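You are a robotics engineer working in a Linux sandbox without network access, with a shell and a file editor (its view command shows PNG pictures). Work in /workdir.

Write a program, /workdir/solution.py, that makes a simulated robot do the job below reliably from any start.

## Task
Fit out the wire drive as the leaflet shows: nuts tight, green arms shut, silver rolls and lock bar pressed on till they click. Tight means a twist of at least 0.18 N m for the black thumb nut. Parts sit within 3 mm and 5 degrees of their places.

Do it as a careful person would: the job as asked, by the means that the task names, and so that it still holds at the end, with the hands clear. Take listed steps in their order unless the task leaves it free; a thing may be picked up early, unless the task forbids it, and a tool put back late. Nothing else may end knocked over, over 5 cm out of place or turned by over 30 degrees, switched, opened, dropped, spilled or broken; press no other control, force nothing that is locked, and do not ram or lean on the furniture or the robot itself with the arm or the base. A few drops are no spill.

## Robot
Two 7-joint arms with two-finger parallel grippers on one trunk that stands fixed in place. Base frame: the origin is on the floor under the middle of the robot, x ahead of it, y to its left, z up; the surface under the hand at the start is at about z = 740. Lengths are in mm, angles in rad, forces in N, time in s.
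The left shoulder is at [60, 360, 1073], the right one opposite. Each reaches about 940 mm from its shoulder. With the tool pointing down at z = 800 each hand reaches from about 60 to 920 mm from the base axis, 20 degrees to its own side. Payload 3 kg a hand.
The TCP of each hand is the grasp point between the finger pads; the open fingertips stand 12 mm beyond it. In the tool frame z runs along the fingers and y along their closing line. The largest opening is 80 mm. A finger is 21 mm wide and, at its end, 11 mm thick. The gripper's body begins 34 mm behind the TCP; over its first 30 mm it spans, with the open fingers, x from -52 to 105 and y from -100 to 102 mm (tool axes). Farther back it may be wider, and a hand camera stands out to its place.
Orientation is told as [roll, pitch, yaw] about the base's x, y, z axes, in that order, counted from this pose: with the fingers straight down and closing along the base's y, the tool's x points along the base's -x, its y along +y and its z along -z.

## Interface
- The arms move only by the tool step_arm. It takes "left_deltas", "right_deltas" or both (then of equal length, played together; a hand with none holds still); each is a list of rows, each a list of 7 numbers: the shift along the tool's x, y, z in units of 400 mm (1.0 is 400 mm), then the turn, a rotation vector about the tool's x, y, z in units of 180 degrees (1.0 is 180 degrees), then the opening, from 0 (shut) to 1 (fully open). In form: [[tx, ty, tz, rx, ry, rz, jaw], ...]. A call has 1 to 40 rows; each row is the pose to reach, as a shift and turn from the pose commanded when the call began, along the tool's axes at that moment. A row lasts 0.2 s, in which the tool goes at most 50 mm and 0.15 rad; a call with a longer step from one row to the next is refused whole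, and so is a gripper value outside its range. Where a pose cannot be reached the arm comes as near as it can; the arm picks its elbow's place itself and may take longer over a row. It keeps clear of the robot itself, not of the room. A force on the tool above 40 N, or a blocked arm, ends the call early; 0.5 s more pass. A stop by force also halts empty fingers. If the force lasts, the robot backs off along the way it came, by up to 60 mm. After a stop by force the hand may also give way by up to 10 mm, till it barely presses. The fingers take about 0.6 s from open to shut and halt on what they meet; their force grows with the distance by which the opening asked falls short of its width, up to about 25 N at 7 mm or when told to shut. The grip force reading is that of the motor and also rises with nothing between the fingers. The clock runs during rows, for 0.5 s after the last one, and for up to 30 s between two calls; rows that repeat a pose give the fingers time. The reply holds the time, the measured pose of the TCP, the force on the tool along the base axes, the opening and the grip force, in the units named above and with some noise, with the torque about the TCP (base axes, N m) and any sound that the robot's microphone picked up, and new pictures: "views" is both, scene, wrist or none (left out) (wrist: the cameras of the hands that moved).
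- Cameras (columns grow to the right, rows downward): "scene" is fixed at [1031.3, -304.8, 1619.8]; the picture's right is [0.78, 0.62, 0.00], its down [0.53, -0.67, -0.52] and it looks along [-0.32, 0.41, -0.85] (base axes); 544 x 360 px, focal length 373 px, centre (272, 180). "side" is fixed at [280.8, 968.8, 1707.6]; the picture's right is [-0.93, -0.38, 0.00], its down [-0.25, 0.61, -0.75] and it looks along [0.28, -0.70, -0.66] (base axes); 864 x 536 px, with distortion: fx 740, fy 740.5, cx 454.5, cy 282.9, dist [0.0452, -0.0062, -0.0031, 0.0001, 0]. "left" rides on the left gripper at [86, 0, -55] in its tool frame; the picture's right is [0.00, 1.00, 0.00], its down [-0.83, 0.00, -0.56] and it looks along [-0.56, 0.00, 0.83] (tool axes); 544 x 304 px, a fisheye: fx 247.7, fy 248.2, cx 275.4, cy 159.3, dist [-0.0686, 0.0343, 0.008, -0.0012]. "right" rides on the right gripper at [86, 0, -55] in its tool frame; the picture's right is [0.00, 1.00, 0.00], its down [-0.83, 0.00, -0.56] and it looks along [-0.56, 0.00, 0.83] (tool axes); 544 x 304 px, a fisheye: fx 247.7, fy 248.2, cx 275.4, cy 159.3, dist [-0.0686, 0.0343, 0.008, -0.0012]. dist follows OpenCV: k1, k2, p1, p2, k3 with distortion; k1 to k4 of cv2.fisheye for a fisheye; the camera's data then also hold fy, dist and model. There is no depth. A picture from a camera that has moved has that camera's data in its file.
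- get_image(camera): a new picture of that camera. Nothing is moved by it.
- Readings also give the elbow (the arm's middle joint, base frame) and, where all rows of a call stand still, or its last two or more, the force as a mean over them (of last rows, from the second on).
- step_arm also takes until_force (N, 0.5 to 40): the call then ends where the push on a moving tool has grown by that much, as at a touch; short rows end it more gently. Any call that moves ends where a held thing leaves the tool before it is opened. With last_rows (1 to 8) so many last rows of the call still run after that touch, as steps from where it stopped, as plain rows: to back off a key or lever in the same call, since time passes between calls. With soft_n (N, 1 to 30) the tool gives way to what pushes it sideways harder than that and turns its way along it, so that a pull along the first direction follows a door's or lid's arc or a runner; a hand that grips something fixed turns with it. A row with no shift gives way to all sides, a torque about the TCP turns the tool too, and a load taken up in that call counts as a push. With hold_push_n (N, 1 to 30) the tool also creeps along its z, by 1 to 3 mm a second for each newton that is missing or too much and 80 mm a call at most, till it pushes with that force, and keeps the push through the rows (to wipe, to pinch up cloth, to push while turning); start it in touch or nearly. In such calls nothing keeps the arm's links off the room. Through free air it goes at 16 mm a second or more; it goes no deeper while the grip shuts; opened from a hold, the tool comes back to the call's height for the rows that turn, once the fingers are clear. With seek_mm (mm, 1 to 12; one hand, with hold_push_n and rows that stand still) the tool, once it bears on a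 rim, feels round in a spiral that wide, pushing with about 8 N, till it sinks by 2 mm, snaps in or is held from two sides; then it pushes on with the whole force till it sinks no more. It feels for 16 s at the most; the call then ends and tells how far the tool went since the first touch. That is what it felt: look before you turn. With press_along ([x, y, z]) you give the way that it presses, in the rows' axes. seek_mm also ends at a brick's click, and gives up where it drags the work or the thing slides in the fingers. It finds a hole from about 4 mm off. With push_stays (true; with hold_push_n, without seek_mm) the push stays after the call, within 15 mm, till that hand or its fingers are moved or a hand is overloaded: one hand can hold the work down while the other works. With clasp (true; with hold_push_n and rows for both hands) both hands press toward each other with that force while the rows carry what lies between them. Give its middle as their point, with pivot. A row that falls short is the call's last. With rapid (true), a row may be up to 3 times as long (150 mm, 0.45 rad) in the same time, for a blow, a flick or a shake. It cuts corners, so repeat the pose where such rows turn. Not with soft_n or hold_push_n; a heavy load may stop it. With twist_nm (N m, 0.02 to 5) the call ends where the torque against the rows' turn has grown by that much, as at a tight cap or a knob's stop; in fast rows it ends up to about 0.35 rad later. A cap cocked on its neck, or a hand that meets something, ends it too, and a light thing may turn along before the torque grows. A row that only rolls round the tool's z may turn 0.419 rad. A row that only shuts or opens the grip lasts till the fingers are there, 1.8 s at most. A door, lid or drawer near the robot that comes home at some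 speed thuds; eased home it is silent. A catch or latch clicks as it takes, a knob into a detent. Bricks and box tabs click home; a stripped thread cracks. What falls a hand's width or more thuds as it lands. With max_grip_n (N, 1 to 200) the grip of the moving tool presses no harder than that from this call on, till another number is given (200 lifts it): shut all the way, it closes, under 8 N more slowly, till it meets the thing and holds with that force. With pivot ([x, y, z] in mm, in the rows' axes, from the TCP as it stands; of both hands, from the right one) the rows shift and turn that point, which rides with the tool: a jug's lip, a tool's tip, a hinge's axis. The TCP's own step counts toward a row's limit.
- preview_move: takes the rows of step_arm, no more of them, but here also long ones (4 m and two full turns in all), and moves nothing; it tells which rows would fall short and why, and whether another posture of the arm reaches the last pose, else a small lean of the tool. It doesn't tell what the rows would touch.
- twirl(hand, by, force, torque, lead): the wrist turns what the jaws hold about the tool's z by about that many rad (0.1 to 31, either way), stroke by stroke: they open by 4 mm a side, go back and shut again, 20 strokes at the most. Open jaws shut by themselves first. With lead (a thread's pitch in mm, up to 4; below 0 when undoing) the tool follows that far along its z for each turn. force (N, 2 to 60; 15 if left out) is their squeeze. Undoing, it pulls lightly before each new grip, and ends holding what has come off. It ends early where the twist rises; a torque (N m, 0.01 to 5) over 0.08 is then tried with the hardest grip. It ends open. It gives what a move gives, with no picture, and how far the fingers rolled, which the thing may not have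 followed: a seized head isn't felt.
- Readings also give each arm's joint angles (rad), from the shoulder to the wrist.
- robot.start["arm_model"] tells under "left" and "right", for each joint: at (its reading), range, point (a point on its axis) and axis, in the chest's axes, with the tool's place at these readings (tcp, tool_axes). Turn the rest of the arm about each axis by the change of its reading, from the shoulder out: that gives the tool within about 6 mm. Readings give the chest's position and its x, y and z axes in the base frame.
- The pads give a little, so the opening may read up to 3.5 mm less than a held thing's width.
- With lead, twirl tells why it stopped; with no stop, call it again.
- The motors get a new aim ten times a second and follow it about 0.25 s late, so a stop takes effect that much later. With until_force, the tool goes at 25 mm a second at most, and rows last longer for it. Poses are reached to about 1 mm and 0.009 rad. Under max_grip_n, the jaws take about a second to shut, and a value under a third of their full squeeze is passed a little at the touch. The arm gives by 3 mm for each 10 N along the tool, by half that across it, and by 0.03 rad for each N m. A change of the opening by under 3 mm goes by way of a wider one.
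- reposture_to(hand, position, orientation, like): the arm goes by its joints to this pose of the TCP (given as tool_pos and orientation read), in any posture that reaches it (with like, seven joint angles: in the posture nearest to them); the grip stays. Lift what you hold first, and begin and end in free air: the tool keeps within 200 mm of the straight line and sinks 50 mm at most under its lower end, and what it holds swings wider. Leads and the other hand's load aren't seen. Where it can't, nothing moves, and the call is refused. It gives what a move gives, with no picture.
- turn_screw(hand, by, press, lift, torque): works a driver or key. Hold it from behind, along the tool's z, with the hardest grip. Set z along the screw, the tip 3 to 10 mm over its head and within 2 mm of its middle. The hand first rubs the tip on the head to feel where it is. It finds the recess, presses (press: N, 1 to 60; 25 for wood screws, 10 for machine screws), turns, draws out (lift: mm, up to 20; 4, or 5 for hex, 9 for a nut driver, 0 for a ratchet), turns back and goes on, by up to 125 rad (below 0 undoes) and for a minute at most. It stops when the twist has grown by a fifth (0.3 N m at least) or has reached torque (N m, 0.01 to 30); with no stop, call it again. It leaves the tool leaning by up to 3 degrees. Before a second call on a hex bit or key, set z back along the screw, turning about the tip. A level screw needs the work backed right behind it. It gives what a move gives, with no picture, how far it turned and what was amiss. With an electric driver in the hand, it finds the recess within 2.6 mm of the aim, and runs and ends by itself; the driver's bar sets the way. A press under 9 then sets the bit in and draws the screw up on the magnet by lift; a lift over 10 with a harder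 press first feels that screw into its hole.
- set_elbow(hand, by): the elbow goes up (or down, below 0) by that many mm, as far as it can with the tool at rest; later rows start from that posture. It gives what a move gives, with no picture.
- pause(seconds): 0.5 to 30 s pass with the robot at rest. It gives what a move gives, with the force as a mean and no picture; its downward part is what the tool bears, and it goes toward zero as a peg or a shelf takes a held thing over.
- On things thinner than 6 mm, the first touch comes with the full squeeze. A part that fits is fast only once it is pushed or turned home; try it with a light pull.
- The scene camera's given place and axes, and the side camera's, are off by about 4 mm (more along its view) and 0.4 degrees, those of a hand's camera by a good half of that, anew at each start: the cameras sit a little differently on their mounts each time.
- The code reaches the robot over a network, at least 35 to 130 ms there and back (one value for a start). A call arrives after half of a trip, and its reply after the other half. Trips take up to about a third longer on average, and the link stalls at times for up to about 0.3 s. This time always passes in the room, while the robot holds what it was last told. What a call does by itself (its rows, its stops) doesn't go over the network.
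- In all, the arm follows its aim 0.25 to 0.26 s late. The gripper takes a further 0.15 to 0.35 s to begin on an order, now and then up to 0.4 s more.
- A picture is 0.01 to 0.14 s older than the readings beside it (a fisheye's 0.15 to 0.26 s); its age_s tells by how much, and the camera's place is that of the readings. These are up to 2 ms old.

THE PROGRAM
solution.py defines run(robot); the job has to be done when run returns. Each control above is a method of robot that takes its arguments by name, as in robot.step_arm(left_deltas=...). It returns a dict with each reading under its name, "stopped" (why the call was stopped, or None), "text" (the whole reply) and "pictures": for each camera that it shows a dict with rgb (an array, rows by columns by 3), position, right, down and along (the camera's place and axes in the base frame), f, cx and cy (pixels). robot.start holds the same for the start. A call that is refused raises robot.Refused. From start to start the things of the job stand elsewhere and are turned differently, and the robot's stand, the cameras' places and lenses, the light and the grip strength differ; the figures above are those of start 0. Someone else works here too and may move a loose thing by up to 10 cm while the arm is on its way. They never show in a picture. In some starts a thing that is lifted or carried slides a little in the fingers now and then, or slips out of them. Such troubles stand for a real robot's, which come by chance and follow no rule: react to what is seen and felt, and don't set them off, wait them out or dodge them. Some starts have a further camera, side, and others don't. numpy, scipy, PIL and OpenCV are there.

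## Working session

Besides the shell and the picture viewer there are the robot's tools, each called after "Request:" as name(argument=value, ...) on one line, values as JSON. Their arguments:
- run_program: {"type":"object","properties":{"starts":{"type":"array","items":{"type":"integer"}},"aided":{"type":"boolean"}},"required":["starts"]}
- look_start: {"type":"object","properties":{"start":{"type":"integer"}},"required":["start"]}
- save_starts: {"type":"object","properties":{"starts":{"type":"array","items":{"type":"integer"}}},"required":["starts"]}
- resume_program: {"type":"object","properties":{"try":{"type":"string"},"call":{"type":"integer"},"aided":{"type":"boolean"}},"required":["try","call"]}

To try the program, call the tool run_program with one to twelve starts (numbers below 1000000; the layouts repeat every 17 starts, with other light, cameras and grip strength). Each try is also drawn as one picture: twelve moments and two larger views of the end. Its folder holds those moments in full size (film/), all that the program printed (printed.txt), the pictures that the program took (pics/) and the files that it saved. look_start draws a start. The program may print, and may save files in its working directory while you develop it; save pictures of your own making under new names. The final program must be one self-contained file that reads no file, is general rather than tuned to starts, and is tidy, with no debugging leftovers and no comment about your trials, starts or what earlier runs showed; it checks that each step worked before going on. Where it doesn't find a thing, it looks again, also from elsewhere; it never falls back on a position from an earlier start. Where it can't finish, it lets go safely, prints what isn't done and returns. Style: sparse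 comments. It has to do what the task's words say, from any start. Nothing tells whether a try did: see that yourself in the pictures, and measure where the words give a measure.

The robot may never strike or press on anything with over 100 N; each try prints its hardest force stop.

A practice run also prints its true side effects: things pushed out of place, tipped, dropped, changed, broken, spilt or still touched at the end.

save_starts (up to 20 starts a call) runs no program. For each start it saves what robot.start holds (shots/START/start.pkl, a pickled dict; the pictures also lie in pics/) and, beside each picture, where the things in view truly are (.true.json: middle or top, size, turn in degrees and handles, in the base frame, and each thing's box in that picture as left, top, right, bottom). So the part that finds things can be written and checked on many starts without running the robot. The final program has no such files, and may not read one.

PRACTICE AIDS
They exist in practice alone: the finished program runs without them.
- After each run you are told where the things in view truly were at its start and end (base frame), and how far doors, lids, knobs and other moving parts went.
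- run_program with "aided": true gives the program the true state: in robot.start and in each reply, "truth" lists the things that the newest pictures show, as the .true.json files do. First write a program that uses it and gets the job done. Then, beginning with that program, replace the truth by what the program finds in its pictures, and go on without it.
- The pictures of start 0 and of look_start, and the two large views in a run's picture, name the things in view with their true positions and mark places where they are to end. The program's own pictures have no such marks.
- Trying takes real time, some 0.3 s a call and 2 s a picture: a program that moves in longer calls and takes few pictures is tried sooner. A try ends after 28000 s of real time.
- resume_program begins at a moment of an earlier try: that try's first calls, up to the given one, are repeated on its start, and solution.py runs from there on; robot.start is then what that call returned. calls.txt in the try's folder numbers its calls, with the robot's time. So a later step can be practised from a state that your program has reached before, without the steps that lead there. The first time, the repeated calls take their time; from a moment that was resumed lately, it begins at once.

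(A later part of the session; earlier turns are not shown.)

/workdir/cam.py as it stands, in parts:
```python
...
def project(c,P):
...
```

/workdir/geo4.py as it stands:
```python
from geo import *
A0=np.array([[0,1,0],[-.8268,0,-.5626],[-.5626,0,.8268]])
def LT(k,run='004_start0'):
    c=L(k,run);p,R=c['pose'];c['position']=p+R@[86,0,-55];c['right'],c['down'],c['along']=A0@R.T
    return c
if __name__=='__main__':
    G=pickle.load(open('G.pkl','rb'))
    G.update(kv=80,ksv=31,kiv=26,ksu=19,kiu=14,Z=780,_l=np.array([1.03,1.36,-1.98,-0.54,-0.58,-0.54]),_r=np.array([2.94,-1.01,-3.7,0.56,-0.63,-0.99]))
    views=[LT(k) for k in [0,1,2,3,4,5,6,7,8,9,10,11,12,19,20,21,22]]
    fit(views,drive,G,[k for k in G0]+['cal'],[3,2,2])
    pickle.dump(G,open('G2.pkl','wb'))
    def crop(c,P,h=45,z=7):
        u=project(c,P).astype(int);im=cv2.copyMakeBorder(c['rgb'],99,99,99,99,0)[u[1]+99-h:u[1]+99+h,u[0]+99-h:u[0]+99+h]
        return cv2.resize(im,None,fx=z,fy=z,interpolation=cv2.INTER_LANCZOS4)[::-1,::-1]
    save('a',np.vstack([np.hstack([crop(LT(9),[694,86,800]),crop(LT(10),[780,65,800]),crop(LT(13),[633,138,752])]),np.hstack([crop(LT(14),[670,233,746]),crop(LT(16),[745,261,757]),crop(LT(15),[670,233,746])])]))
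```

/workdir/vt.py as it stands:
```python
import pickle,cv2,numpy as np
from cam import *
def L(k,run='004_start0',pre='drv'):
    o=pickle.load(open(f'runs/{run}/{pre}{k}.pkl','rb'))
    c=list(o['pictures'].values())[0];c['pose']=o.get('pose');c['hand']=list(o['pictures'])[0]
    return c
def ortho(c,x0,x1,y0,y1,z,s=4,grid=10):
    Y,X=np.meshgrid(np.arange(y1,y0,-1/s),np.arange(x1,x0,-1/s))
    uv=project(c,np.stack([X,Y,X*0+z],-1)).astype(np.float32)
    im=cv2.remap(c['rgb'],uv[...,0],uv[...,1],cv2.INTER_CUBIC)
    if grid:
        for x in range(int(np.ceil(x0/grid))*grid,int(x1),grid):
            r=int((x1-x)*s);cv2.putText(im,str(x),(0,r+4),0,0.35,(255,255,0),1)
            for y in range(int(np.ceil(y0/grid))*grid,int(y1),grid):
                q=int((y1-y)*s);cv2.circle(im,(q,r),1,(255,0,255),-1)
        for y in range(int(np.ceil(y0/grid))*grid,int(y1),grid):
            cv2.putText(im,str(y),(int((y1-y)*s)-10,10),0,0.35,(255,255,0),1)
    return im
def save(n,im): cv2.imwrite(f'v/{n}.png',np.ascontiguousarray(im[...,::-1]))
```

```bash
cd /workdir && cut -c1-330 runs/012_start3/printed.txt | head -40; python3 -c "
from vt import *
from geo4 import A0
ims=[]
for k in range(2):
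    c=L(k,'012_start3','g');p,R=pickle.load(open(f'runs/012_start3/p{k}.pkl','rb'))
    s=3
    a,z=np.meshgrid(np.arange(-140,140,1/s),np.arange(-230,30,1/s))
    P=np.stack([a,0*a,z],-1) if k==0 else np.stack([0*a,a,z],-1)
    uv=project(c,p+P@R.T).astype(np.float32)
    im=cv2.remap(c['rgb'],uv[...,0],uv[...,1],cv2.INTER_CUBIC)
    for t in range(-140,140,20):
        cv2.putText(im,str(t),((t+140)*s-10,12),0,.4,(255,255,0),1)
        for q in range(-220,30,20):
            cv2.circle(im,((t+140)*s,(q+230)*s),1,(255,0,255),-1);cv2.putText(im,str(q),(0,(q+230)*s+4),0,.4,(255,255,0),1)
    ims.append(im)
save('a',np.hstack(ims))
"
```

```text
0.0 start [ 413.   309.8 1093.9] [0.0, 0.0, 0.0] F [-0.8, -0.3, 0.5] T [-0.01, 0.01, -0.01] o 80.2 0.1  
0.0 start [ 544.1 -182.3 1069.3] [0.0, 0.0, 0.0] F [-0.2, -1.1, 0.4] T [0.01, 0.01, 0.02] o 80.2 0.1  
[558.8 130.1 951.2] [[-1.  0.  0.]
 [ 0.  1.  0.]
 [ 0.  0. -1.]]
29.3 low -0.35 [699.5 560.6 755. ] [-0.002, -0.35, -0.004] F [0.3, -0.5, 0.0] T [-0.01, 0.01, 0.03] o 29.6 0.1 stopped in row 21 (left hand): the force on the tool passed its limit at 40 N (the reading 
36.4 low -0.52 [700.7 560.5 755.8] [0.002, -0.517, -0.002] F [-0.9, -0.8, 0.1] T [0.0, 0.01, 0.01] o 29.6 0.1 stopped in row 21 (left hand): the force on the tool changed by as much as was asked; the  
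43.5 low -0.7 [700.5 560.4 763.9] [-0.004, -0.7, 0.007] F [0.6, -0.3, 0.0] T [0.0, 0.05, -0.01] o 29.6 0.1 stopped in row 19 (left hand): the force on the tool changed by as much as was asked; the  
56.8 up 0 [700.3 558.8 752.2] [0.002, 0.002, 3.138] F [0.0, -0.4, -0.7] T [0.02, 0.03, -0.02] o 29.6 0.1 stopped in row 17 (left hand): the force on the tool passed its limit at 40 N (the reading 
[-0.906, 0.935, 0.703, 1.66, -0.768, 0.843, -3.014] [282.0, 557.2, 1209.8]
63.6 up 0.35 [698.2 560.3 755.1] [-0.003, 0.349, 3.142] F [0.5, -0.6, 0.1] T [0.01, -0.02, -0.02] o 29.6 0.1 stopped in row 16 (left hand): the force on the tool changed by as much as was asked; the  
64.5 !! [700.5 557.5 795.2] [-0.003, 0.349, 3.14] F [0.7, 1.1, -0.3] T [-0.04, 0.02, -0.01] o 29.6 0.1  
[-0.962, 0.866, 0.62, 1.874, -0.965, 0.326, -2.843] [259.9, 565.5, 1224.2]
69.7 up 0.6 [698.3 560.3 756. ] [0.005, 0.6, -3.133] F [-0.5, 1.0, 0.6] T [0.01, 0.02, 0.01] o 29.6 0.0 stopped in row 16 (left hand): the force on the tool changed by as much as was asked; the  
[-0.735, 0.826, 0.265, 1.874, -1.239, -0.138, -2.468] [287.6, 535.2, 1229.0]
75.7 up 0.8 [700.8 561.6 755.9] [-0.002, 0.795, -3.14] F [0.3, 0.7, 0.2] T [0.02, 0.01, -0.01] o 29.6 0.1 stopped in row 16 (left hand): the force on the tool changed by as much as was asked; the  
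[-0.506, 0.848, 0.03, 1.991, -0.679, -0.531, -2.908] [314.6, 500.2, 1219.2]
80.4 up 0.95 [701.9 562.5 778.9] [0.023, 0.921, -3.14] F [0.8, -0.2, -0.6] T [-0.01, -0.02, -0.02] o 29.6 0.1  ['left hand out of reach, approached as far as the arm can: row 9 (row 9: joint 6, 7 at its end (1 is at the shoulder); short by 5.0 mm and 0.017 rad)']
81.2 !! [700.7 563.1 815.8] [0.024, 0.92, -3.136] F [0.0, -0.8, -0.9] T [0.03, 0.0, 0.01] o 29.6 0.2  
[-0.878, 0.913, 0.483, 2.075, -0.37, -0.553, -3.471] [279.3, 561.2, 1208.8]
82.2 !! [702.7 563.  816.3] [0.026, 0.955, -3.136] F [0.0, 0.7, -0.1] T [0.03, 0.05, 0.0] o 29.6 0.0  ['left hand out of reach, approached as far as the arm can: row 1 (row 1: joint 6, 7 at its end (1 is at the shoulder); short by 3.0 mm and 0.052 rad)']
84.6 up 1.1 [703.7 563.9 786.6] [0.037, 0.948, -3.138] F [0.3, -0.3, 0.7] T [0.0, 0.05, 0.0] o 29.6 0.0  ['left hand out of reach, approached as far as the arm can: row 9 (row 9: joint 6, 7 at its end (1 is at the shoulder); short by 6.0 mm and 0.017 rad)']
[-0.902, 0.908, 0.499, 2.073, -0.421, -0.56, -3.44] [273.4, 566.9, 1212.8]
94.2 far -3.14 0.7 [943.  359.9 774.6] [0.003, 0.7, -3.14] F [0.2, 0.2, -1.1] T [-0.01, 0.04, 0.01] o 29.6 0.0  
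[-0.019, 1.421, 0.033, 0.789, -0.059, 0.232, -3.114]
101.6 far -3.14 0.85 [943.3 360.1 773.6] [-0.002, 0.848, -3.141] F [0.8, 1.1, 0.4] T [-0.01, 0.01, -0.01] o 29.6 0.0  
[-0.009, 1.447, 0.009, 0.829, -0.054, 0.017, -3.1]
108.8 far -2.8400000000000003 0.7 [941.6 360.5 775.6] [-0.004, 0.698, -2.844] F [0.8, -0.3, -0.1] T [0.0, 0.01, -0.06] o 29.6 0.0  
[0.187, 1.45, -0.386, 0.768, 0.099, 0.312, -2.665]
116.0 far -2.8400000000000003 0.85 [943.9 360.2 773.6] [0.002, 0.85, -2.84] F [0.7, 0.0, 0.0] T [0.02, -0.04, 0.05] o 29.6 0.0  
[0.26, 1.513, -0.552, 0.803, 0.192, 0.131, -2.588]
123.6 far -3.54 0.7 [944.3 359.5 774.9] [0.0, 0.701, 2.743] F [1.1, -0.4, 0.3] T [0.01, -0.02, 0.03] o 29.6 0.1  
[-0.302, 1.604, 0.792, 0.62, -0.579, 0.454, -3.613]
130.9 far -3.54 0.85 [942.1 359.5 776.2] [-0.002, 0.852, 2.74] F [-0.8, 0.5, -0.6] T [-0.01, 0.0, 0.01] o 29.6 0.1  
[-0.415, 1.644, 0.934, 0.766, -0.737, 0.258, -3.613]
139.1 far -2.6 0.7 [942.5 359.9 775. ] [0.007, 0.702, -2.593] F [0.2, 0.0, -0.7] T [0.0, -0.01, -0.01] o 29.6 0.0  
[0.087, 1.559, -0.19, 0.471, -0.422, 0.585, -2.164]
146.7 far -2.6 0.85 [941.9 360.4 775.4] [0.007, 0.852, -2.592] F [0.1, 0.3, 0.6] T [-0.01, 0.0, 0.01] o 29.6 0.0  
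[0.131, 1.456, -0.283, 0.703, -0.689, 0.4, -1.838]
154.0 far -2.34 0.7 [933.1 378.6 794.2] [-0.002, 0.703, -2.342] F [-0.1, -0.2, 0.4] T [0.01, -0.04, 0.03] o 29.6 0.0  ['left hand out of reach, approached as far as the arm can: row 3 (row 3: the arm is stretched; short by 13.0 mm and 0.0 rad)']
```

View /workdir/v/a.png

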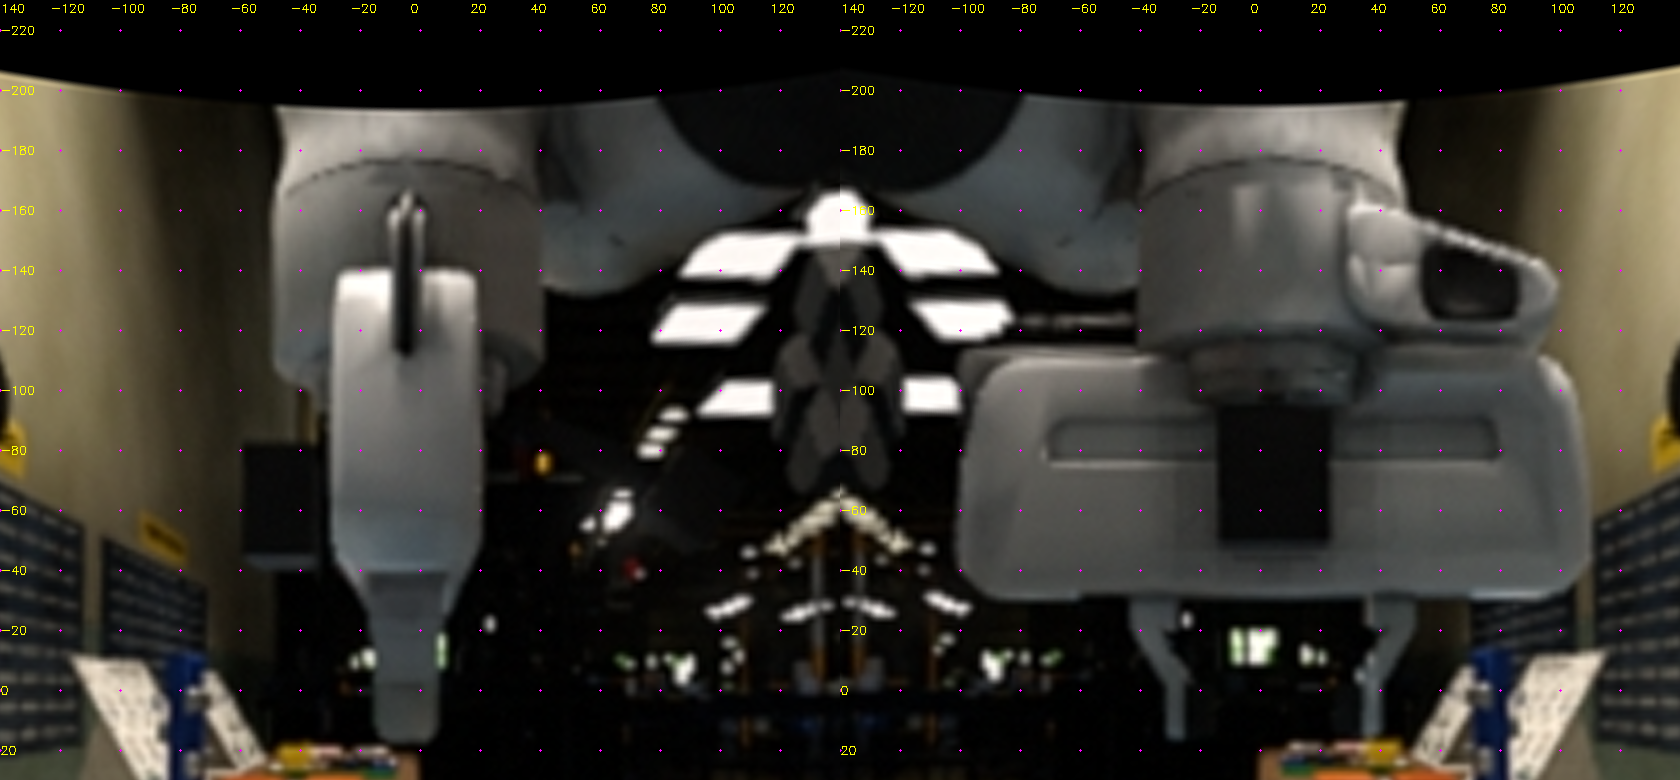

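Request:
save_starts(starts=[100,101,102,103,104,105,106,107,108,109,110,111,112,113,114,115,116,117,118,119])

```text
shots/100: start.pkl, pics/000_scene.true.json, pics/000_right.true.json, pics/000_left.true.json, pics/000_side.true.json
shots/101: start.pkl, pics/000_scene.true.json, pics/000_right.true.json, pics/000_left.true.json, pics/000_side.true.json
shots/102: start.pkl, pics/000_scene.true.json, pics/000_right.true.json, pics/000_left.true.json, pics/000_side.true.json
shots/103: start.pkl, pics/000_scene.true.json, pics/000_right.true.json, pics/000_left.true.json, pics/000_side.true.json
shots/104: start.pkl, pics/000_scene.true.json, pics/000_right.true.json, pics/000_left.true.json, pics/000_side.true.json
shots/105: start.pkl, pics/000_scene.true.json, pics/000_right.true.json, pics/000_left.true.json, pics/000_side.true.json
shots/106: start.pkl, pics/000_scene.true.json, pics/000_right.true.json, pics/000_left.true.json, pics/000_side.true.json
shots/107: start.pkl, pics/000_scene.true.json, pics/000_right.true.json, pics/000_left.true.json, pics/000_side.true.json
shots/108: start.pkl, pics/000_scene.true.json, pics/000_right.true.json, pics/000_left.true.json, pics/000_side.true.json
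shots/109: start.pkl, pics/000_scene.true.json, pics/000_right.true.json, pics/000_left.true.json, pics/000_side.true.json
shots/110: start.pkl, pics/000_scene.true.json, pics/000_right.true.json, pics/000_left.true.json, pics/000_side.true.json
shots/111: start.pkl, pics/000_scene.true.json, pics/000_right.true.json, pics/000_left.true.json, pics/000_side.true.json
shots/112: start.pkl, pics/000_scene.true.json, pics/000_right.true.json, pics/000_left.true.json, pics/000_side.true.json
shots/113: start.pkl, pics/000_scene.true.json, pics/000_right.true.json, pics/000_left.true.json, pics/000_side.true.json
shots/114: start.pkl, pics/000_scene.true.json, pics/000_right.true.json, pics/000_left.true.json, pics/000_side.true.json
shots/115: start.pkl, pics/000_scene.true.json, pics/000_right.true.json, pics/000_left.true.json, pics/000_side.true.json
shots/116: start.pkl, pics/000_scene.true.json, pics/000_right.true.json, pics/000_left.true.json, pics/000_side.true.json
shots/117: start.pkl, pics/000_scene.true.json, pics/000_right.true.json, pics/000_left.true.json, pics/000_side.true.json
shots/118: start.pkl, pics/000_scene.true.json, pics/000_right.true.json, pics/000_left.true.json, pics/000_side.true.json
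shots/119: start.pkl, pics/000_scene.true.json, pics/000_right.true.json, pics/000_left.true.json, pics/000_side.true.json
```

Request:
save_starts(starts=[120,121,122,123,124,125,126,127,128,129,130,131,132,133,134,135,136,137,138,139])

```text
shots/120: start.pkl, pics/000_scene.true.json, pics/000_right.true.json, pics/000_left.true.json, pics/000_side.true.json
shots/121: start.pkl, pics/000_scene.true.json, pics/000_right.true.json, pics/000_left.true.json, pics/000_side.true.json
shots/122: start.pkl, pics/000_scene.true.json, pics/000_right.true.json, pics/000_left.true.json, pics/000_side.true.json
shots/123: start.pkl, pics/000_scene.true.json, pics/000_right.true.json, pics/000_left.true.json, pics/000_side.true.json
shots/124: start.pkl, pics/000_scene.true.json, pics/000_right.true.json, pics/000_left.true.json, pics/000_side.true.json
shots/125: start.pkl, pics/000_scene.true.json, pics/000_right.true.json, pics/000_left.true.json, pics/000_side.true.json
shots/126: start.pkl, pics/000_scene.true.json, pics/000_right.true.json, pics/000_left.true.json, pics/000_side.true.json
shots/127: start.pkl, pics/000_scene.true.json, pics/000_right.true.json, pics/000_left.true.json, pics/000_side.true.json
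shots/128: start.pkl, pics/000_scene.true.json, pics/000_right.true.json, pics/000_left.true.json, pics/000_side.true.json
shots/129: start.pkl, pics/000_scene.true.json, pics/000_right.true.json, pics/000_left.true.json, pics/000_side.true.json
shots/130: start.pkl, pics/000_scene.true.json, pics/000_right.true.json, pics/000_left.true.json, pics/000_side.true.json
shots/131: start.pkl, pics/000_scene.true.json, pics/000_right.true.json, pics/000_left.true.json, pics/000_side.true.json
shots/132: start.pkl, pics/000_scene.true.json, pics/000_right.true.json, pics/000_left.true.json, pics/000_side.true.json
shots/133: start.pkl, pics/000_scene.true.json, pics/000_right.true.json, pics/000_left.true.json, pics/000_side.true.json
shots/134: start.pkl, pics/000_scene.true.json, pics/000_right.true.json, pics/000_left.true.json, pics/000_side.true.json
shots/135: start.pkl, pics/000_scene.true.json, pics/000_right.true.json, pics/000_left.true.json, pics/000_side.true.json
shots/136: start.pkl, pics/000_scene.true.json, pics/000_right.true.json, pics/000_left.true.json, pics/000_side.true.json
shots/137: start.pkl, pics/000_scene.true.json, pics/000_right.true.json, pics/000_left.true.json, pics/000_side.true.json
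shots/138: start.pkl, pics/000_scene.true.json, pics/000_right.true.json, pics/000_left.true.json, pics/000_side.true.json
shots/139: start.pkl, pics/000_scene.true.json, pics/000_right.true.json, pics/000_left.true.json, pics/000_side.true.json
```

```bash
cd /workdir && python3 -c "
from vt import *
import json,glob
ims=[]
for s in range(100,130):
    o=pickle.load(open(f'shots/{s}/start.pkl','rb'))
    im=o['pictures']['left']['rgb'][30:280,:400].copy();cv2.putText(im,str(s),(2,14),0,.5,(255,255,0),1);ims.append(im)
save('a',np.vstack([np.hstack(ims[i:i+5]) for i in range(0,30,5)]))
for s in list(range(17))+list(range(100,140)):
    o=pickle.load(open(f'shots/{s}/start.pkl','rb'))
    T={}
    for f in sorted(glob.glob(f'shots/{s}/pics/*.true.json')):
        for t in json.load(open(f))['things']: T[t['name']]=t
    c=o['pictures']['left']
    if s>=100 and s<119: print(s,s%17,T['yellow wire guide']['centre'],T['left pressure arm']['pivot'],T.get('leaflet',{}).get('centre'),o['left_tool_pos'],c['f'],c['cx'],c['cy'],c['rgb'].shape,c['dist'])
"
```

```text
100 15 [814.0, 284.0, 757.0] [760.0, 142.0, 784.0] None [538.3, 333.9, 1035.0] 247.7 275.4 159.3 (304, 544, 3) [-0.0686  0.0343  0.008  -0.0012]
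101 16 [944.0, 286.0, 757.0] [760.0, 142.0, 784.0] None [441.3, 285.4, 1049.6] 247.7 275.4 159.3 (304, 544, 3) [-0.0686  0.0343  0.008  -0.0012]Traceback (most recent call last):
  File "<string>", line 15, in <module>
    if s>=100 and s<119: print(s,s%17,T['yellow wire guide']['centre'],T['left pressure arm']['pivot'],T.get('leaflet',{}).get('centre'),o['left_tool_pos'],c['f'],c['cx'],c['cy'],c['rgb'].shape,c['dist'])
                                                                       ~^^^^^^^^^^^^^^^^^^^^^
KeyError: 'left pressure arm'
```

View /workdir/v/a.png

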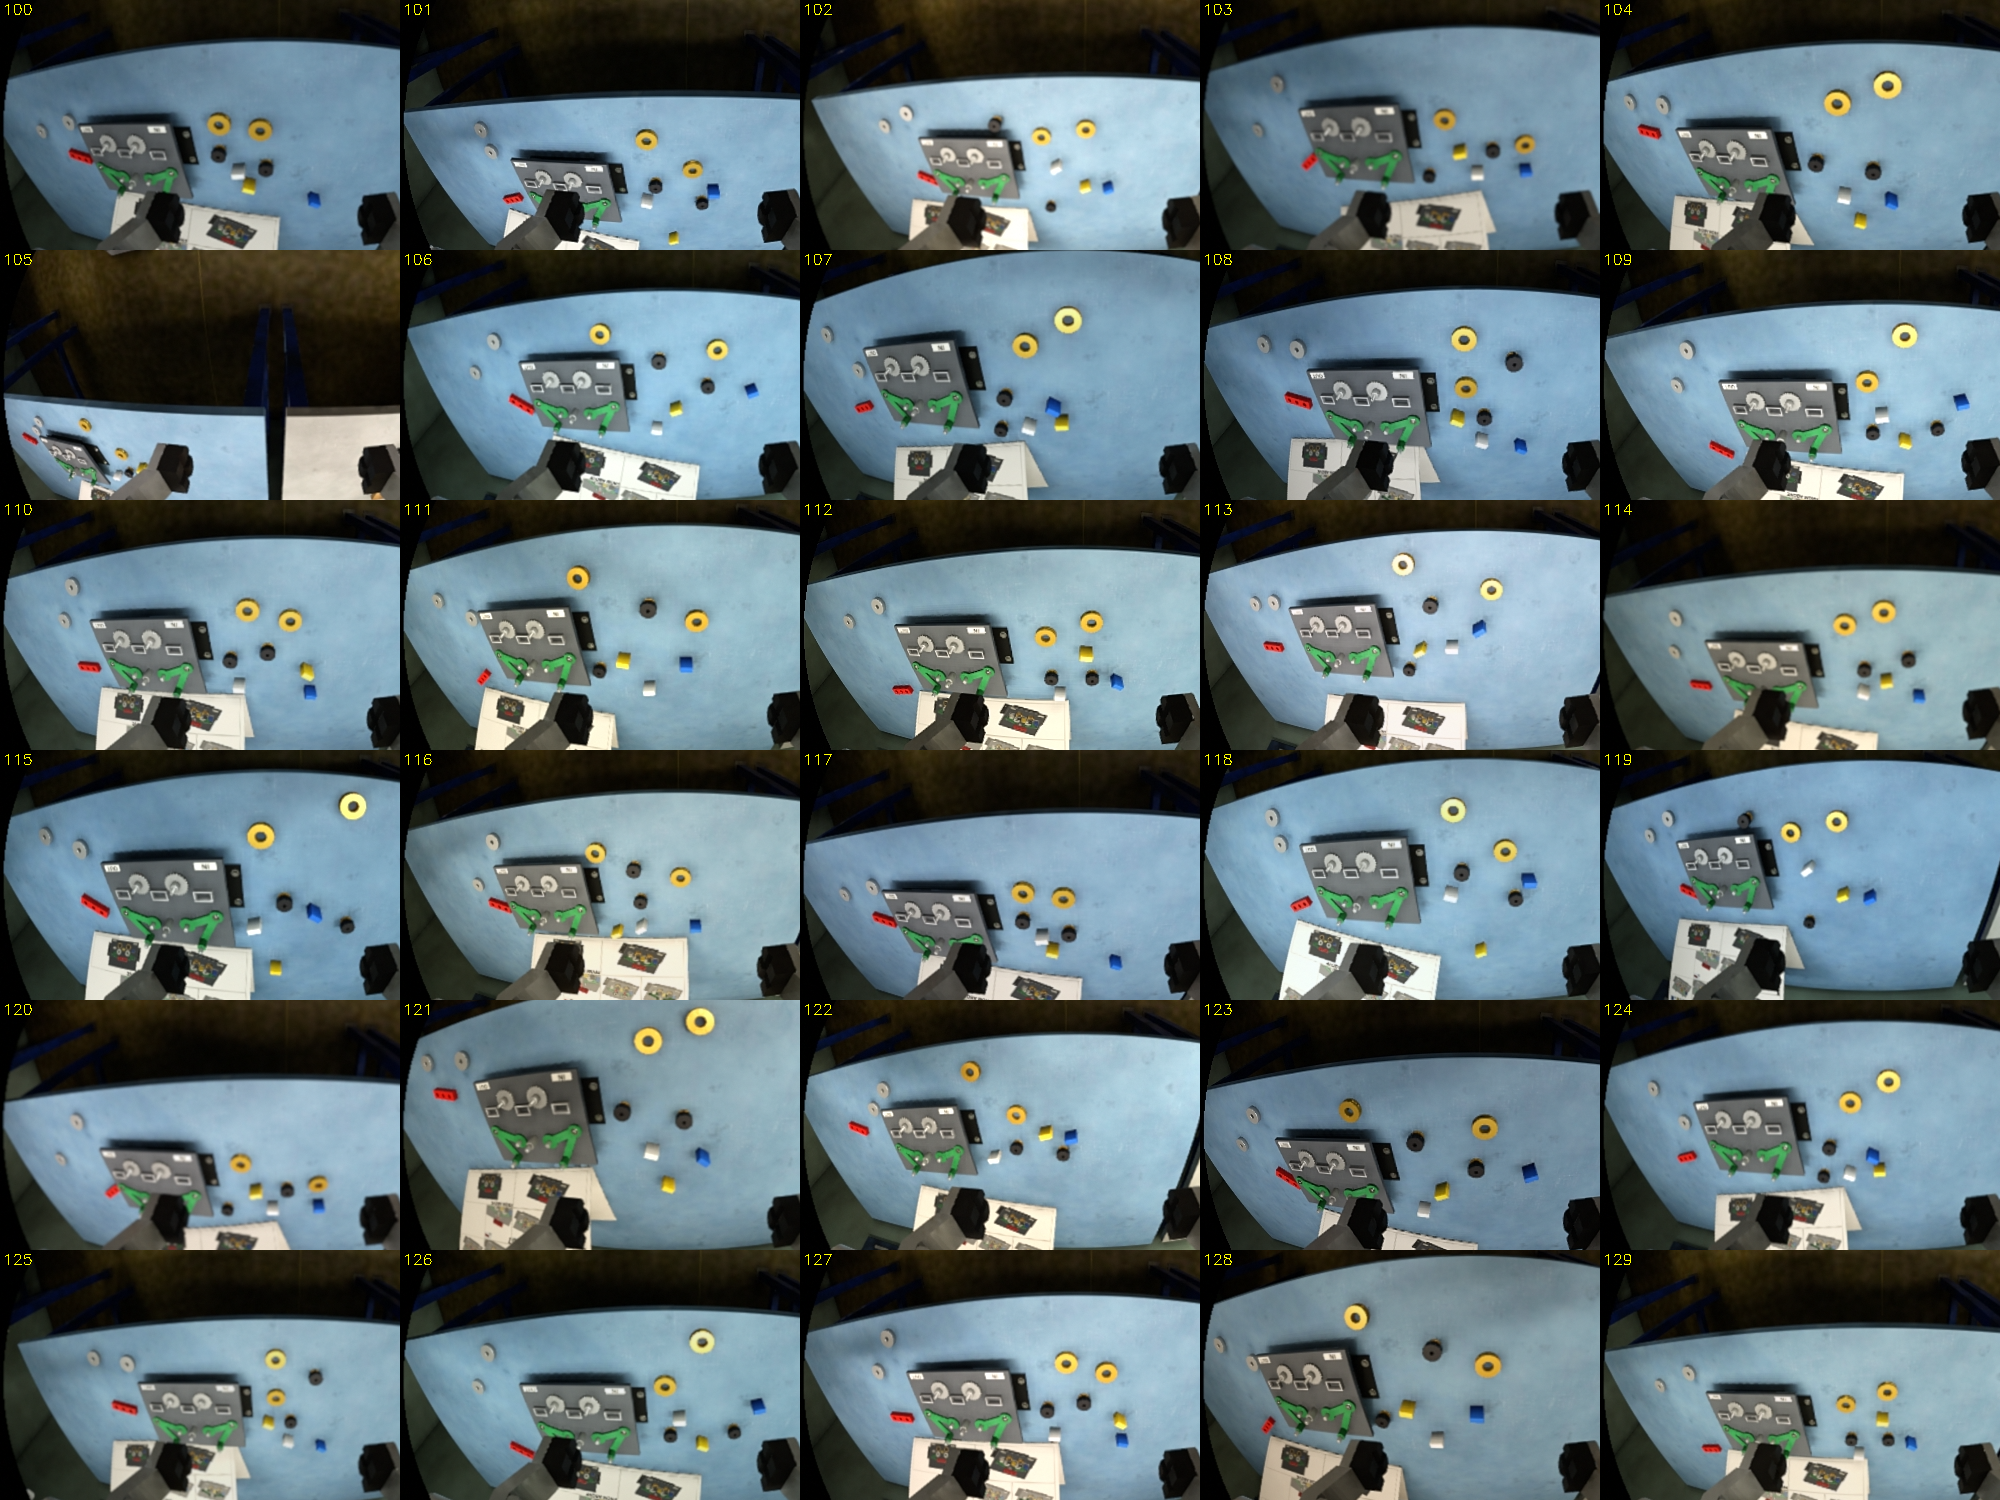

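```bash
cd /workdir && python3 -c "
import pickle,json,glob,numpy as np
for s in list(range(100,140)):
    o=pickle.load(open(f'shots/{s}/start.pkl','rb'))
    T={}
    for f in sorted(glob.glob(f'shots/{s}/pics/*.true.json')):
        for t in json.load(open(f))['things']: T[t['name']]=t
    c=o['pictures']['left'];l=T.get('leaflet',{})
    print(s,s%17,T['yellow wire guide']['centre'][:2],l.get('centre'),l.get('yaw'),l.get('size'),o['left_tool_pos'],o['left_orientation'],o['right_tool_pos'],o['right_orientation'],c['f'],o['left_joint angles'] if s in(105,120) else '')
"
```

```text
100 15 [814.0, 284.0] None None None [538.3, 333.9, 1035.0] [-0.002, 0.0, 0.0] [615.5, -164.2, 1104.2] [0.0, 0.0, 0.0] 247.7 
101 16 [944.0, 286.0] None None None [441.3, 285.4, 1049.6] [0.0, 0.0, 0.0] [640.1, -157.1, 1038.7] [0.0, 0.0, 0.0] 247.7 
102 0 [809.0, 328.0] None None None [450.5, 303.6, 1115.6] [0.0, 0.0, 0.0] [524.1, -161.1, 1077.2] [0.0, 0.0, 0.0] 247.7 
103 1 [769.0, 263.0] None None None [557.8, 291.2, 1066.7] [0.0, 0.0, 0.0] [625.5, -145.9, 1105.0] [0.0, 0.0, 0.0] 247.7 
104 2 [911.0, 292.0] None None None [544.0, 328.7, 1015.0] [0.0, 0.0, 0.0] [528.9, -165.8, 1020.3] [0.0, 0.0, 0.0] 247.7 
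105 3 [732.0, 337.0] None None None [318.4, 691.0, 1017.3] [0.0, 0.0, 0.0] [555.9, -101.9, 1048.4] [0.0, 0.0, 0.0] 247.7 [-0.918, -0.316, 0.01, 2.56, 0.003, 0.899, -0.911]
106 4 [785.0, 269.0] None None None [522.1, 264.3, 1104.4] [0.0, 0.0, 0.0] [521.8, -143.5, 1026.5] [0.0, 0.0, 0.0] 247.7 
107 5 [837.0, 324.0] None None None [604.6, 348.6, 1032.7] [0.0, 0.0, 0.0] [494.2, -141.0, 1020.8] [0.0, 0.0, 0.0] 247.7 
108 6 [776.0, 220.0] [971.0, -62.0, 873.0] -82.0 [420.0, 193.0, 265.0] [540.7, 254.9, 1043.2] [0.0, 0.0, 0.0] [619.6, -147.5, 1057.3] [0.0, 0.0, 0.0] 247.7 
109 7 [822.0, 298.0] None None None [513.9, 234.6, 1049.1] [0.0, 0.0, 0.0] [600.9, -229.2, 1053.7] [0.0, 0.0, 0.0] 247.7 
110 8 [790.0, 369.0] None None None [538.8, 308.8, 1053.5] [0.0, 0.0, 0.0] [548.1, -195.1, 1018.5] [0.0, 0.0, 0.0] 247.7 
111 9 [784.0, 241.0] None None None [558.6, 340.5, 1053.9] [0.0, 0.0, 0.0] [547.8, -136.1, 1097.4] [0.0, 0.0, 0.0] 247.7 
112 10 [734.0, 332.0] None None None [521.8, 310.2, 1059.9] [0.0, 0.0, 0.0] [527.7, -163.9, 1059.5] [0.0, 0.0, 0.0] 247.7 
113 11 [775.0, 234.0] None None None [542.6, 345.1, 1098.3] [0.0, 0.0, 0.0] [537.0, -200.6, 1082.3] [0.0, 0.0, 0.0] 247.7 
114 12 [767.0, 315.0] None None None [484.2, 291.9, 1053.8] [0.0, 0.0, 0.0] [564.2, -161.7, 1065.1] [0.0, 0.0, 0.0] 247.7 
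115 13 [939.0, 241.0] None None None [571.0, 238.4, 1023.7] [0.0, 0.0, 0.0] [636.4, -265.1, 1099.7] [0.0, 0.0, 0.0] 247.7 
116 14 [847.0, 204.0] None None None [523.7, 336.6, 1092.7] [0.0, 0.0, 0.0] [631.4, -202.7, 1021.8] [0.0, 0.0, 0.0] 247.7 
117 15 [814.0, 284.0] None None None [509.7, 331.5, 1025.2] [0.0, 0.0, 0.0] [526.8, -145.6, 1094.8] [0.0, 0.0, 0.0] 247.7 
118 16 [944.0, 286.0] None None None [583.0, 274.9, 1070.5] [0.0, 0.0, 0.0] [567.2, -118.0, 1116.9] [0.0, 0.0, 0.0] 247.7 
119 0 [809.0, 328.0] None None None [572.4, 394.9, 1115.4] [0.0, 0.0, 0.0] [520.0, -119.1, 1019.5] [0.0, 0.0, 0.0] 247.7 
120 1 [769.0, 263.0] None None None [478.7, 302.6, 1036.2] [0.0, 0.0, 0.0] [504.5, -133.5, 1106.4] [0.0, 0.0, 0.0] 247.7 [0.059, -0.337, 0.075, 2.525, 0.03, 0.953, 0.113]
121 2 [911.0, 292.0] None None None [625.7, 307.9, 1048.2] [0.0, 0.0, 0.0] [583.6, -163.8, 1090.2] [0.0, 0.0, 0.0] 247.7 
122 3 [732.0, 337.0] None None None [532.0, 396.8, 1106.3] [0.0, 0.0, 0.0] [589.8, -99.5, 1115.1] [0.0, 0.0, 0.0] 247.7 
123 4 [785.0, 269.0] None None None [521.3, 330.9, 1012.5] [0.0, 0.0, 0.0] [566.4, -166.9, 1061.1] [0.0, 0.0, 0.0] 247.7 
124 5 [837.0, 324.0] None None None [566.3, 317.7, 1082.9] [0.0, 0.0, 0.0] [568.3, -227.7, 1088.5] [0.0, 0.0, 0.0] 247.7 
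125 6 [776.0, 220.0] [971.0, -62.0, 873.0] -82.0 [420.0, 193.0, 265.0] [471.1, 235.6, 1105.7] [0.0, 0.0, 0.0] [655.6, -211.4, 1097.1] [0.0, 0.0, 0.0] 247.7 
126 7 [822.0, 298.0] None None None [499.5, 236.3, 1051.1] [0.0, 0.0, 0.001] [588.6, -150.6, 1114.2] [0.0, 0.0, 0.0] 247.7 
127 8 [790.0, 369.0] [980.0, 33.0, 873.0] -87.0 [420.0, 193.0, 265.0] [526.4, 275.9, 1068.1] [0.0, 0.0, 0.0] [634.5, -161.1, 1042.5] [0.0, 0.0, 0.0] 247.7 
128 9 [784.0, 241.0] None None None [593.8, 355.3, 1014.1] [0.0, 0.0, 0.0] [558.2, -175.6, 1109.5] [0.0, 0.0, 0.0] 247.7 
129 10 [734.0, 332.0] None None None [465.7, 314.5, 1078.6] [0.0, 0.0, 0.0] [608.8, -116.1, 1106.9] [0.0, 0.0, 0.0] 247.7 
130 11 [775.0, 234.0] None None None [474.8, 284.1, 1023.8] [0.0, 0.0, 0.0] [564.0, -211.1, 1011.3] [0.0, 0.0, 0.0] 247.7 
131 12 [767.0, 315.0] None None None [504.3, 292.2, 1090.6] [0.0, 0.0, 0.0] [669.5, -180.4, 1036.6] [0.0, 0.0, 0.0] 247.7 
132 13 [939.0, 241.0] None None None [552.8, 287.3, 1036.4] [0.0, 0.0, 0.0] [523.1, -195.5, 1029.1] [0.0, 0.0, 0.0] 247.7 
133 14 [847.0, 204.0] [982.0, 159.0, 873.0] -88.0 [420.0, 193.0, 265.0] [619.2, 301.0, 1041.6] [0.0, 0.0, 0.0] [671.5, -158.2, 1083.4] [0.0, 0.0, 0.0] 247.7 
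134 15 [814.0, 284.0] None None None [554.2, 310.5, 1045.1] [0.0, 0.0, 0.0] [505.2, -153.4, 1113.2] [0.0, 0.0, 0.0] 247.7 
135 16 [944.0, 286.0] None None None [462.3, 329.9, 1024.6] [0.0, 0.0, 0.0] [562.9, -129.7, 1113.7] [0.0, 0.0, 0.0] 247.7 
136 0 [809.0, 328.0] None None None [476.4, 230.8, 1071.4] [0.0, 0.0, 0.0] [632.0, -170.6, 1117.7] [0.0, 0.0, 0.0] 247.7 
137 1 [769.0, 263.0] None None None [506.6, 334.6, 1018.3] [0.0, 0.0, 0.0] [636.3, -205.9, 1062.9] [0.0, 0.0, 0.0] 247.7 
138 2 [911.0, 292.0] None None None [541.3, 298.5, 1052.4] [0.0, 0.0, 0.0] [531.6, -201.1, 1089.6] [0.0, 0.0, 0.0] 247.7 
139 3 [732.0, 337.0] None None None [516.8, 271.9, 1098.1] [0.0, 0.0, 0.0] [560.8, -198.0, 1079.4] [0.0, 0.0, 0.0] 247.7 
```

```bash
cd /workdir && python3 -c "
from vt import *
ims=[]
for n in ('l80','l40','l0'):
    c=L('','006_start0',n);im=c['rgb'][150:].astype(np.float32)
    im=(255*(im/255)**.55).astype(np.uint8)
    im=cv2.resize(im,None,fx=3,fy=3,interpolation=cv2.INTER_CUBIC)
    for u in range(0,544,20):
        cv2.putText(im,str(u),(u*3-10,12),0,.4,(255,255,0),1)
        for v in range(160,304,20): cv2.circle(im,(u*3+1,(v-150)*3+1),1,(255,0,255),-1);cv2.putText(im,str(v),(0,(v-150)*3+4),0,.4,(255,255,0),1)
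    ims.append(im)
save('a',np.vstack(ims))
"
```

```text
(no output)
```

View /workdir/v/a.png

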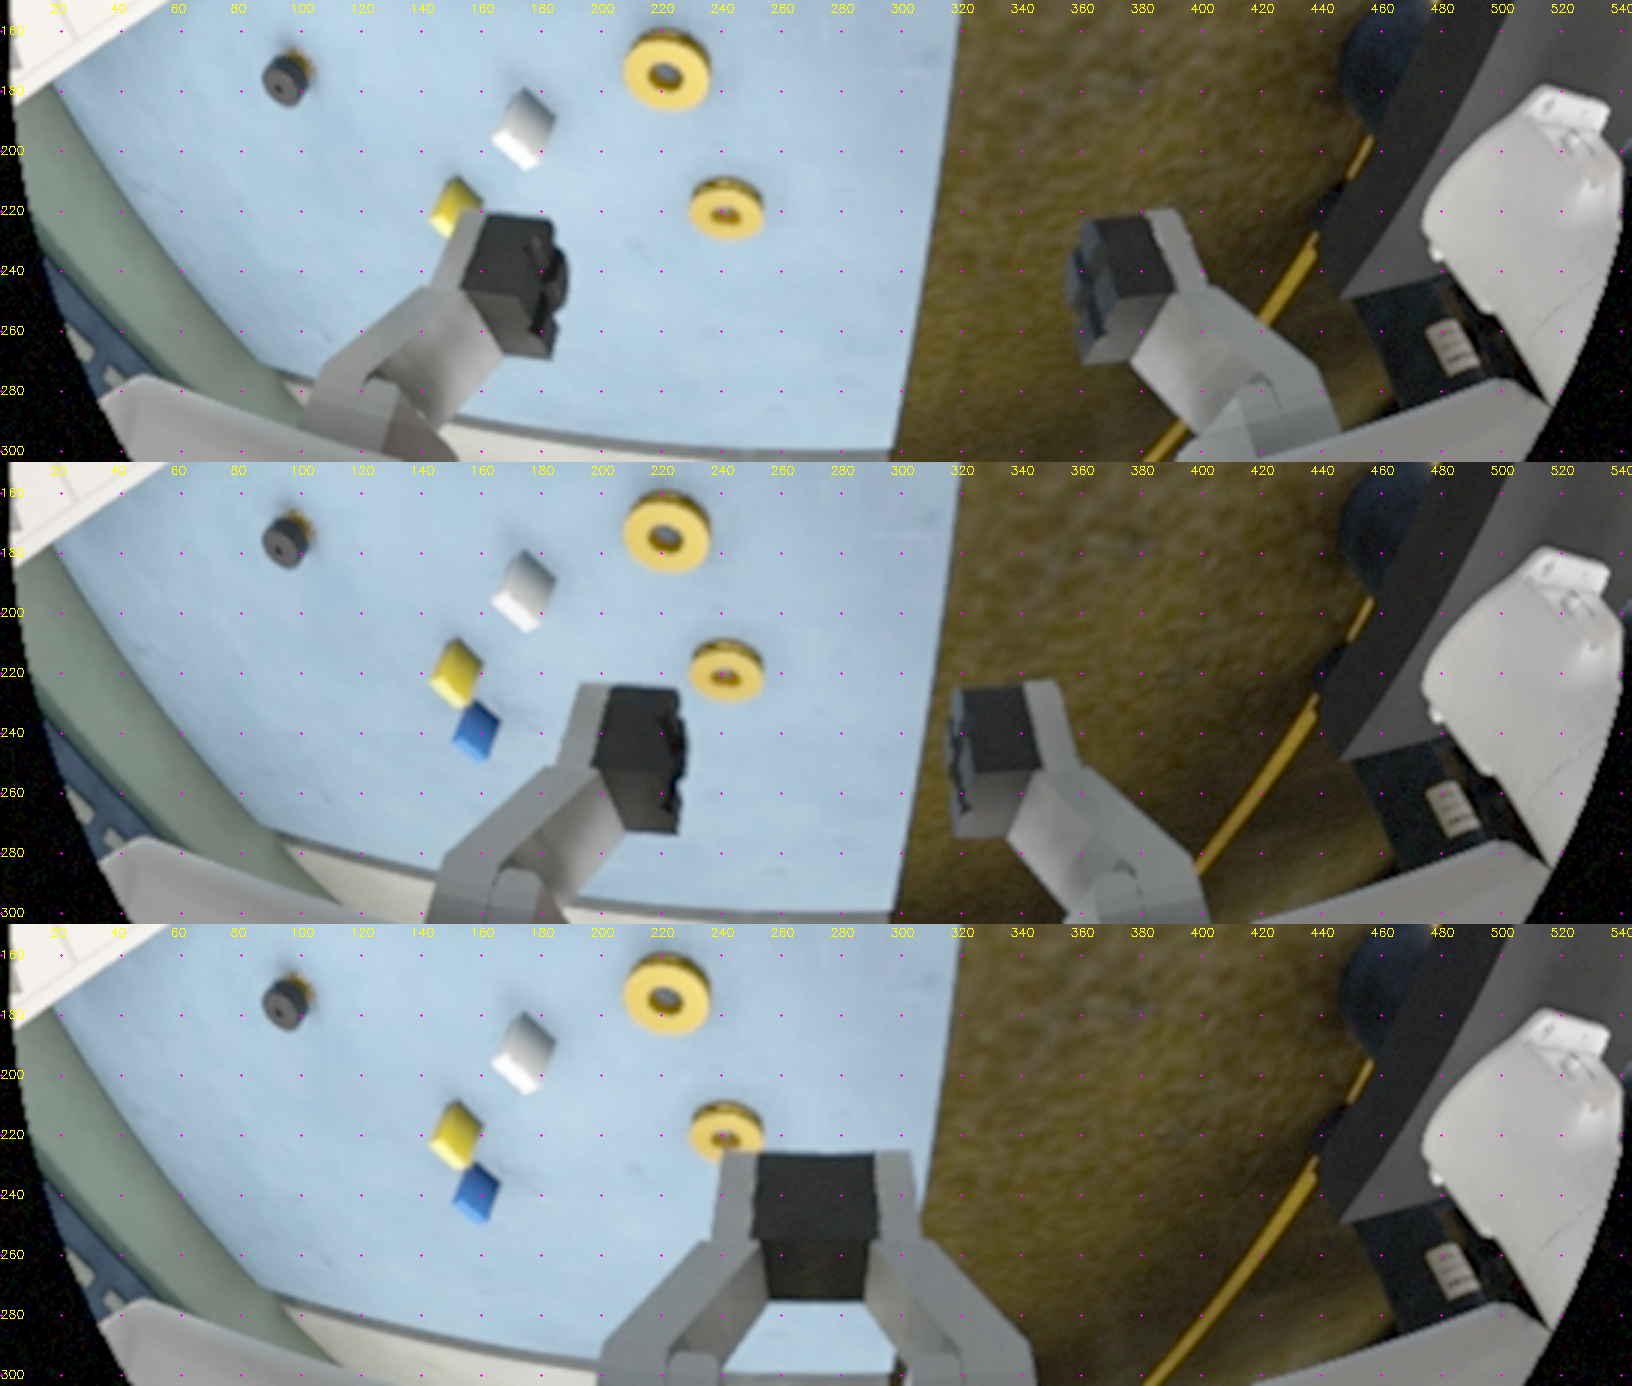

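```bash
cd /workdir && python3 -c "
from vt import *
import glob,os
def st(c):
    im=c['rgb'].astype(np.float32).reshape(-1,3);l=np.log(im+6);a=l[:,0]-l[:,1];b=l[:,2]-l[:,1]
    m=(a<-.12)&(a>-.45)&(b>.05)&(b<.35)&(im[:,1]>60)
    return m.mean().round(2),np.median(im[m],0),np.median(a[m]).round(3),np.median(b[m]).round(3),np.percentile(a[m],[5,95]).round(2),np.percentile(b[m],[5,95]).round(2),np.percentile(im[m,1],[5,95])
for k in range(0,23,2):
    c=L(k);print(k,c['hand'],*st(c))
fs=sorted(glob.glob('runs/009_start0/*.pkl')+glob.glob('runs/010_start0/*.pkl')+glob.glob('runs/011_start0/*.pkl'))
ims=[]
for f in fs:
    c=list(pickle.load(open(f,'rb'))['pictures'].values())[0]
    im=c['rgb'][60:,90:460].copy();cv2.putText(im,os.path.basename(f),(2,14),0,.5,(255,0,255),1);ims.append(im)
print(len(ims))
ims=ims[:30]+[ims[0]*0]*(30-len(ims))
save('a',np.vstack([np.hstack(ims[i:i+5]) for i in range(0,30,5)]))
"
```

```text
0 left 0.44 [113. 144. 170.] -0.236 0.154 [-0.27 -0.19] [0.12 0.18] [100. 177.]
2 left 0.29 [108. 138. 164.] -0.237 0.15 [-0.27 -0.15] [0.1  0.18] [ 77. 180.]
4 left 0.26 [123. 157. 184.] -0.234 0.15 [-0.26 -0.19] [0.12 0.18] [121. 179.]
6 left 0.24 [108. 138. 164.] -0.239 0.16 [-0.27 -0.19] [0.13 0.19] [116. 192.]
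8 left 0.23 [105. 136. 161.] -0.242 0.157 [-0.27 -0.19] [0.13 0.19] [107. 163.]
10 left 0.21 [120. 154. 180.] -0.237 0.149 [-0.26 -0.15] [0.08 0.17] [ 84. 188.]
12 left 0.43 [113. 144. 171.] -0.232 0.155 [-0.26 -0.19] [0.12 0.18] [108. 179.]
14 left 0.51 [116. 148. 174.] -0.238 0.148 [-0.29 -0.17] [0.11 0.18] [ 76. 199.]
16 left 0.57 [117. 150. 176.] -0.239 0.149 [-0.28 -0.19] [0.12 0.18] [ 81. 177.]
18 right 0.58 [ 87. 107. 123.] -0.196 0.14 [-0.23 -0.15] [0.11 0.17] [ 75. 143.]
20 right 0.25 [139. 165. 188.] -0.177 0.123 [-0.22 -0.15] [0.1  0.15] [111. 193.]
22 right 0.27 [111. 133. 152.] -0.179 0.124 [-0.21 -0.15] [0.1  0.15] [ 91. 177.]
33
```

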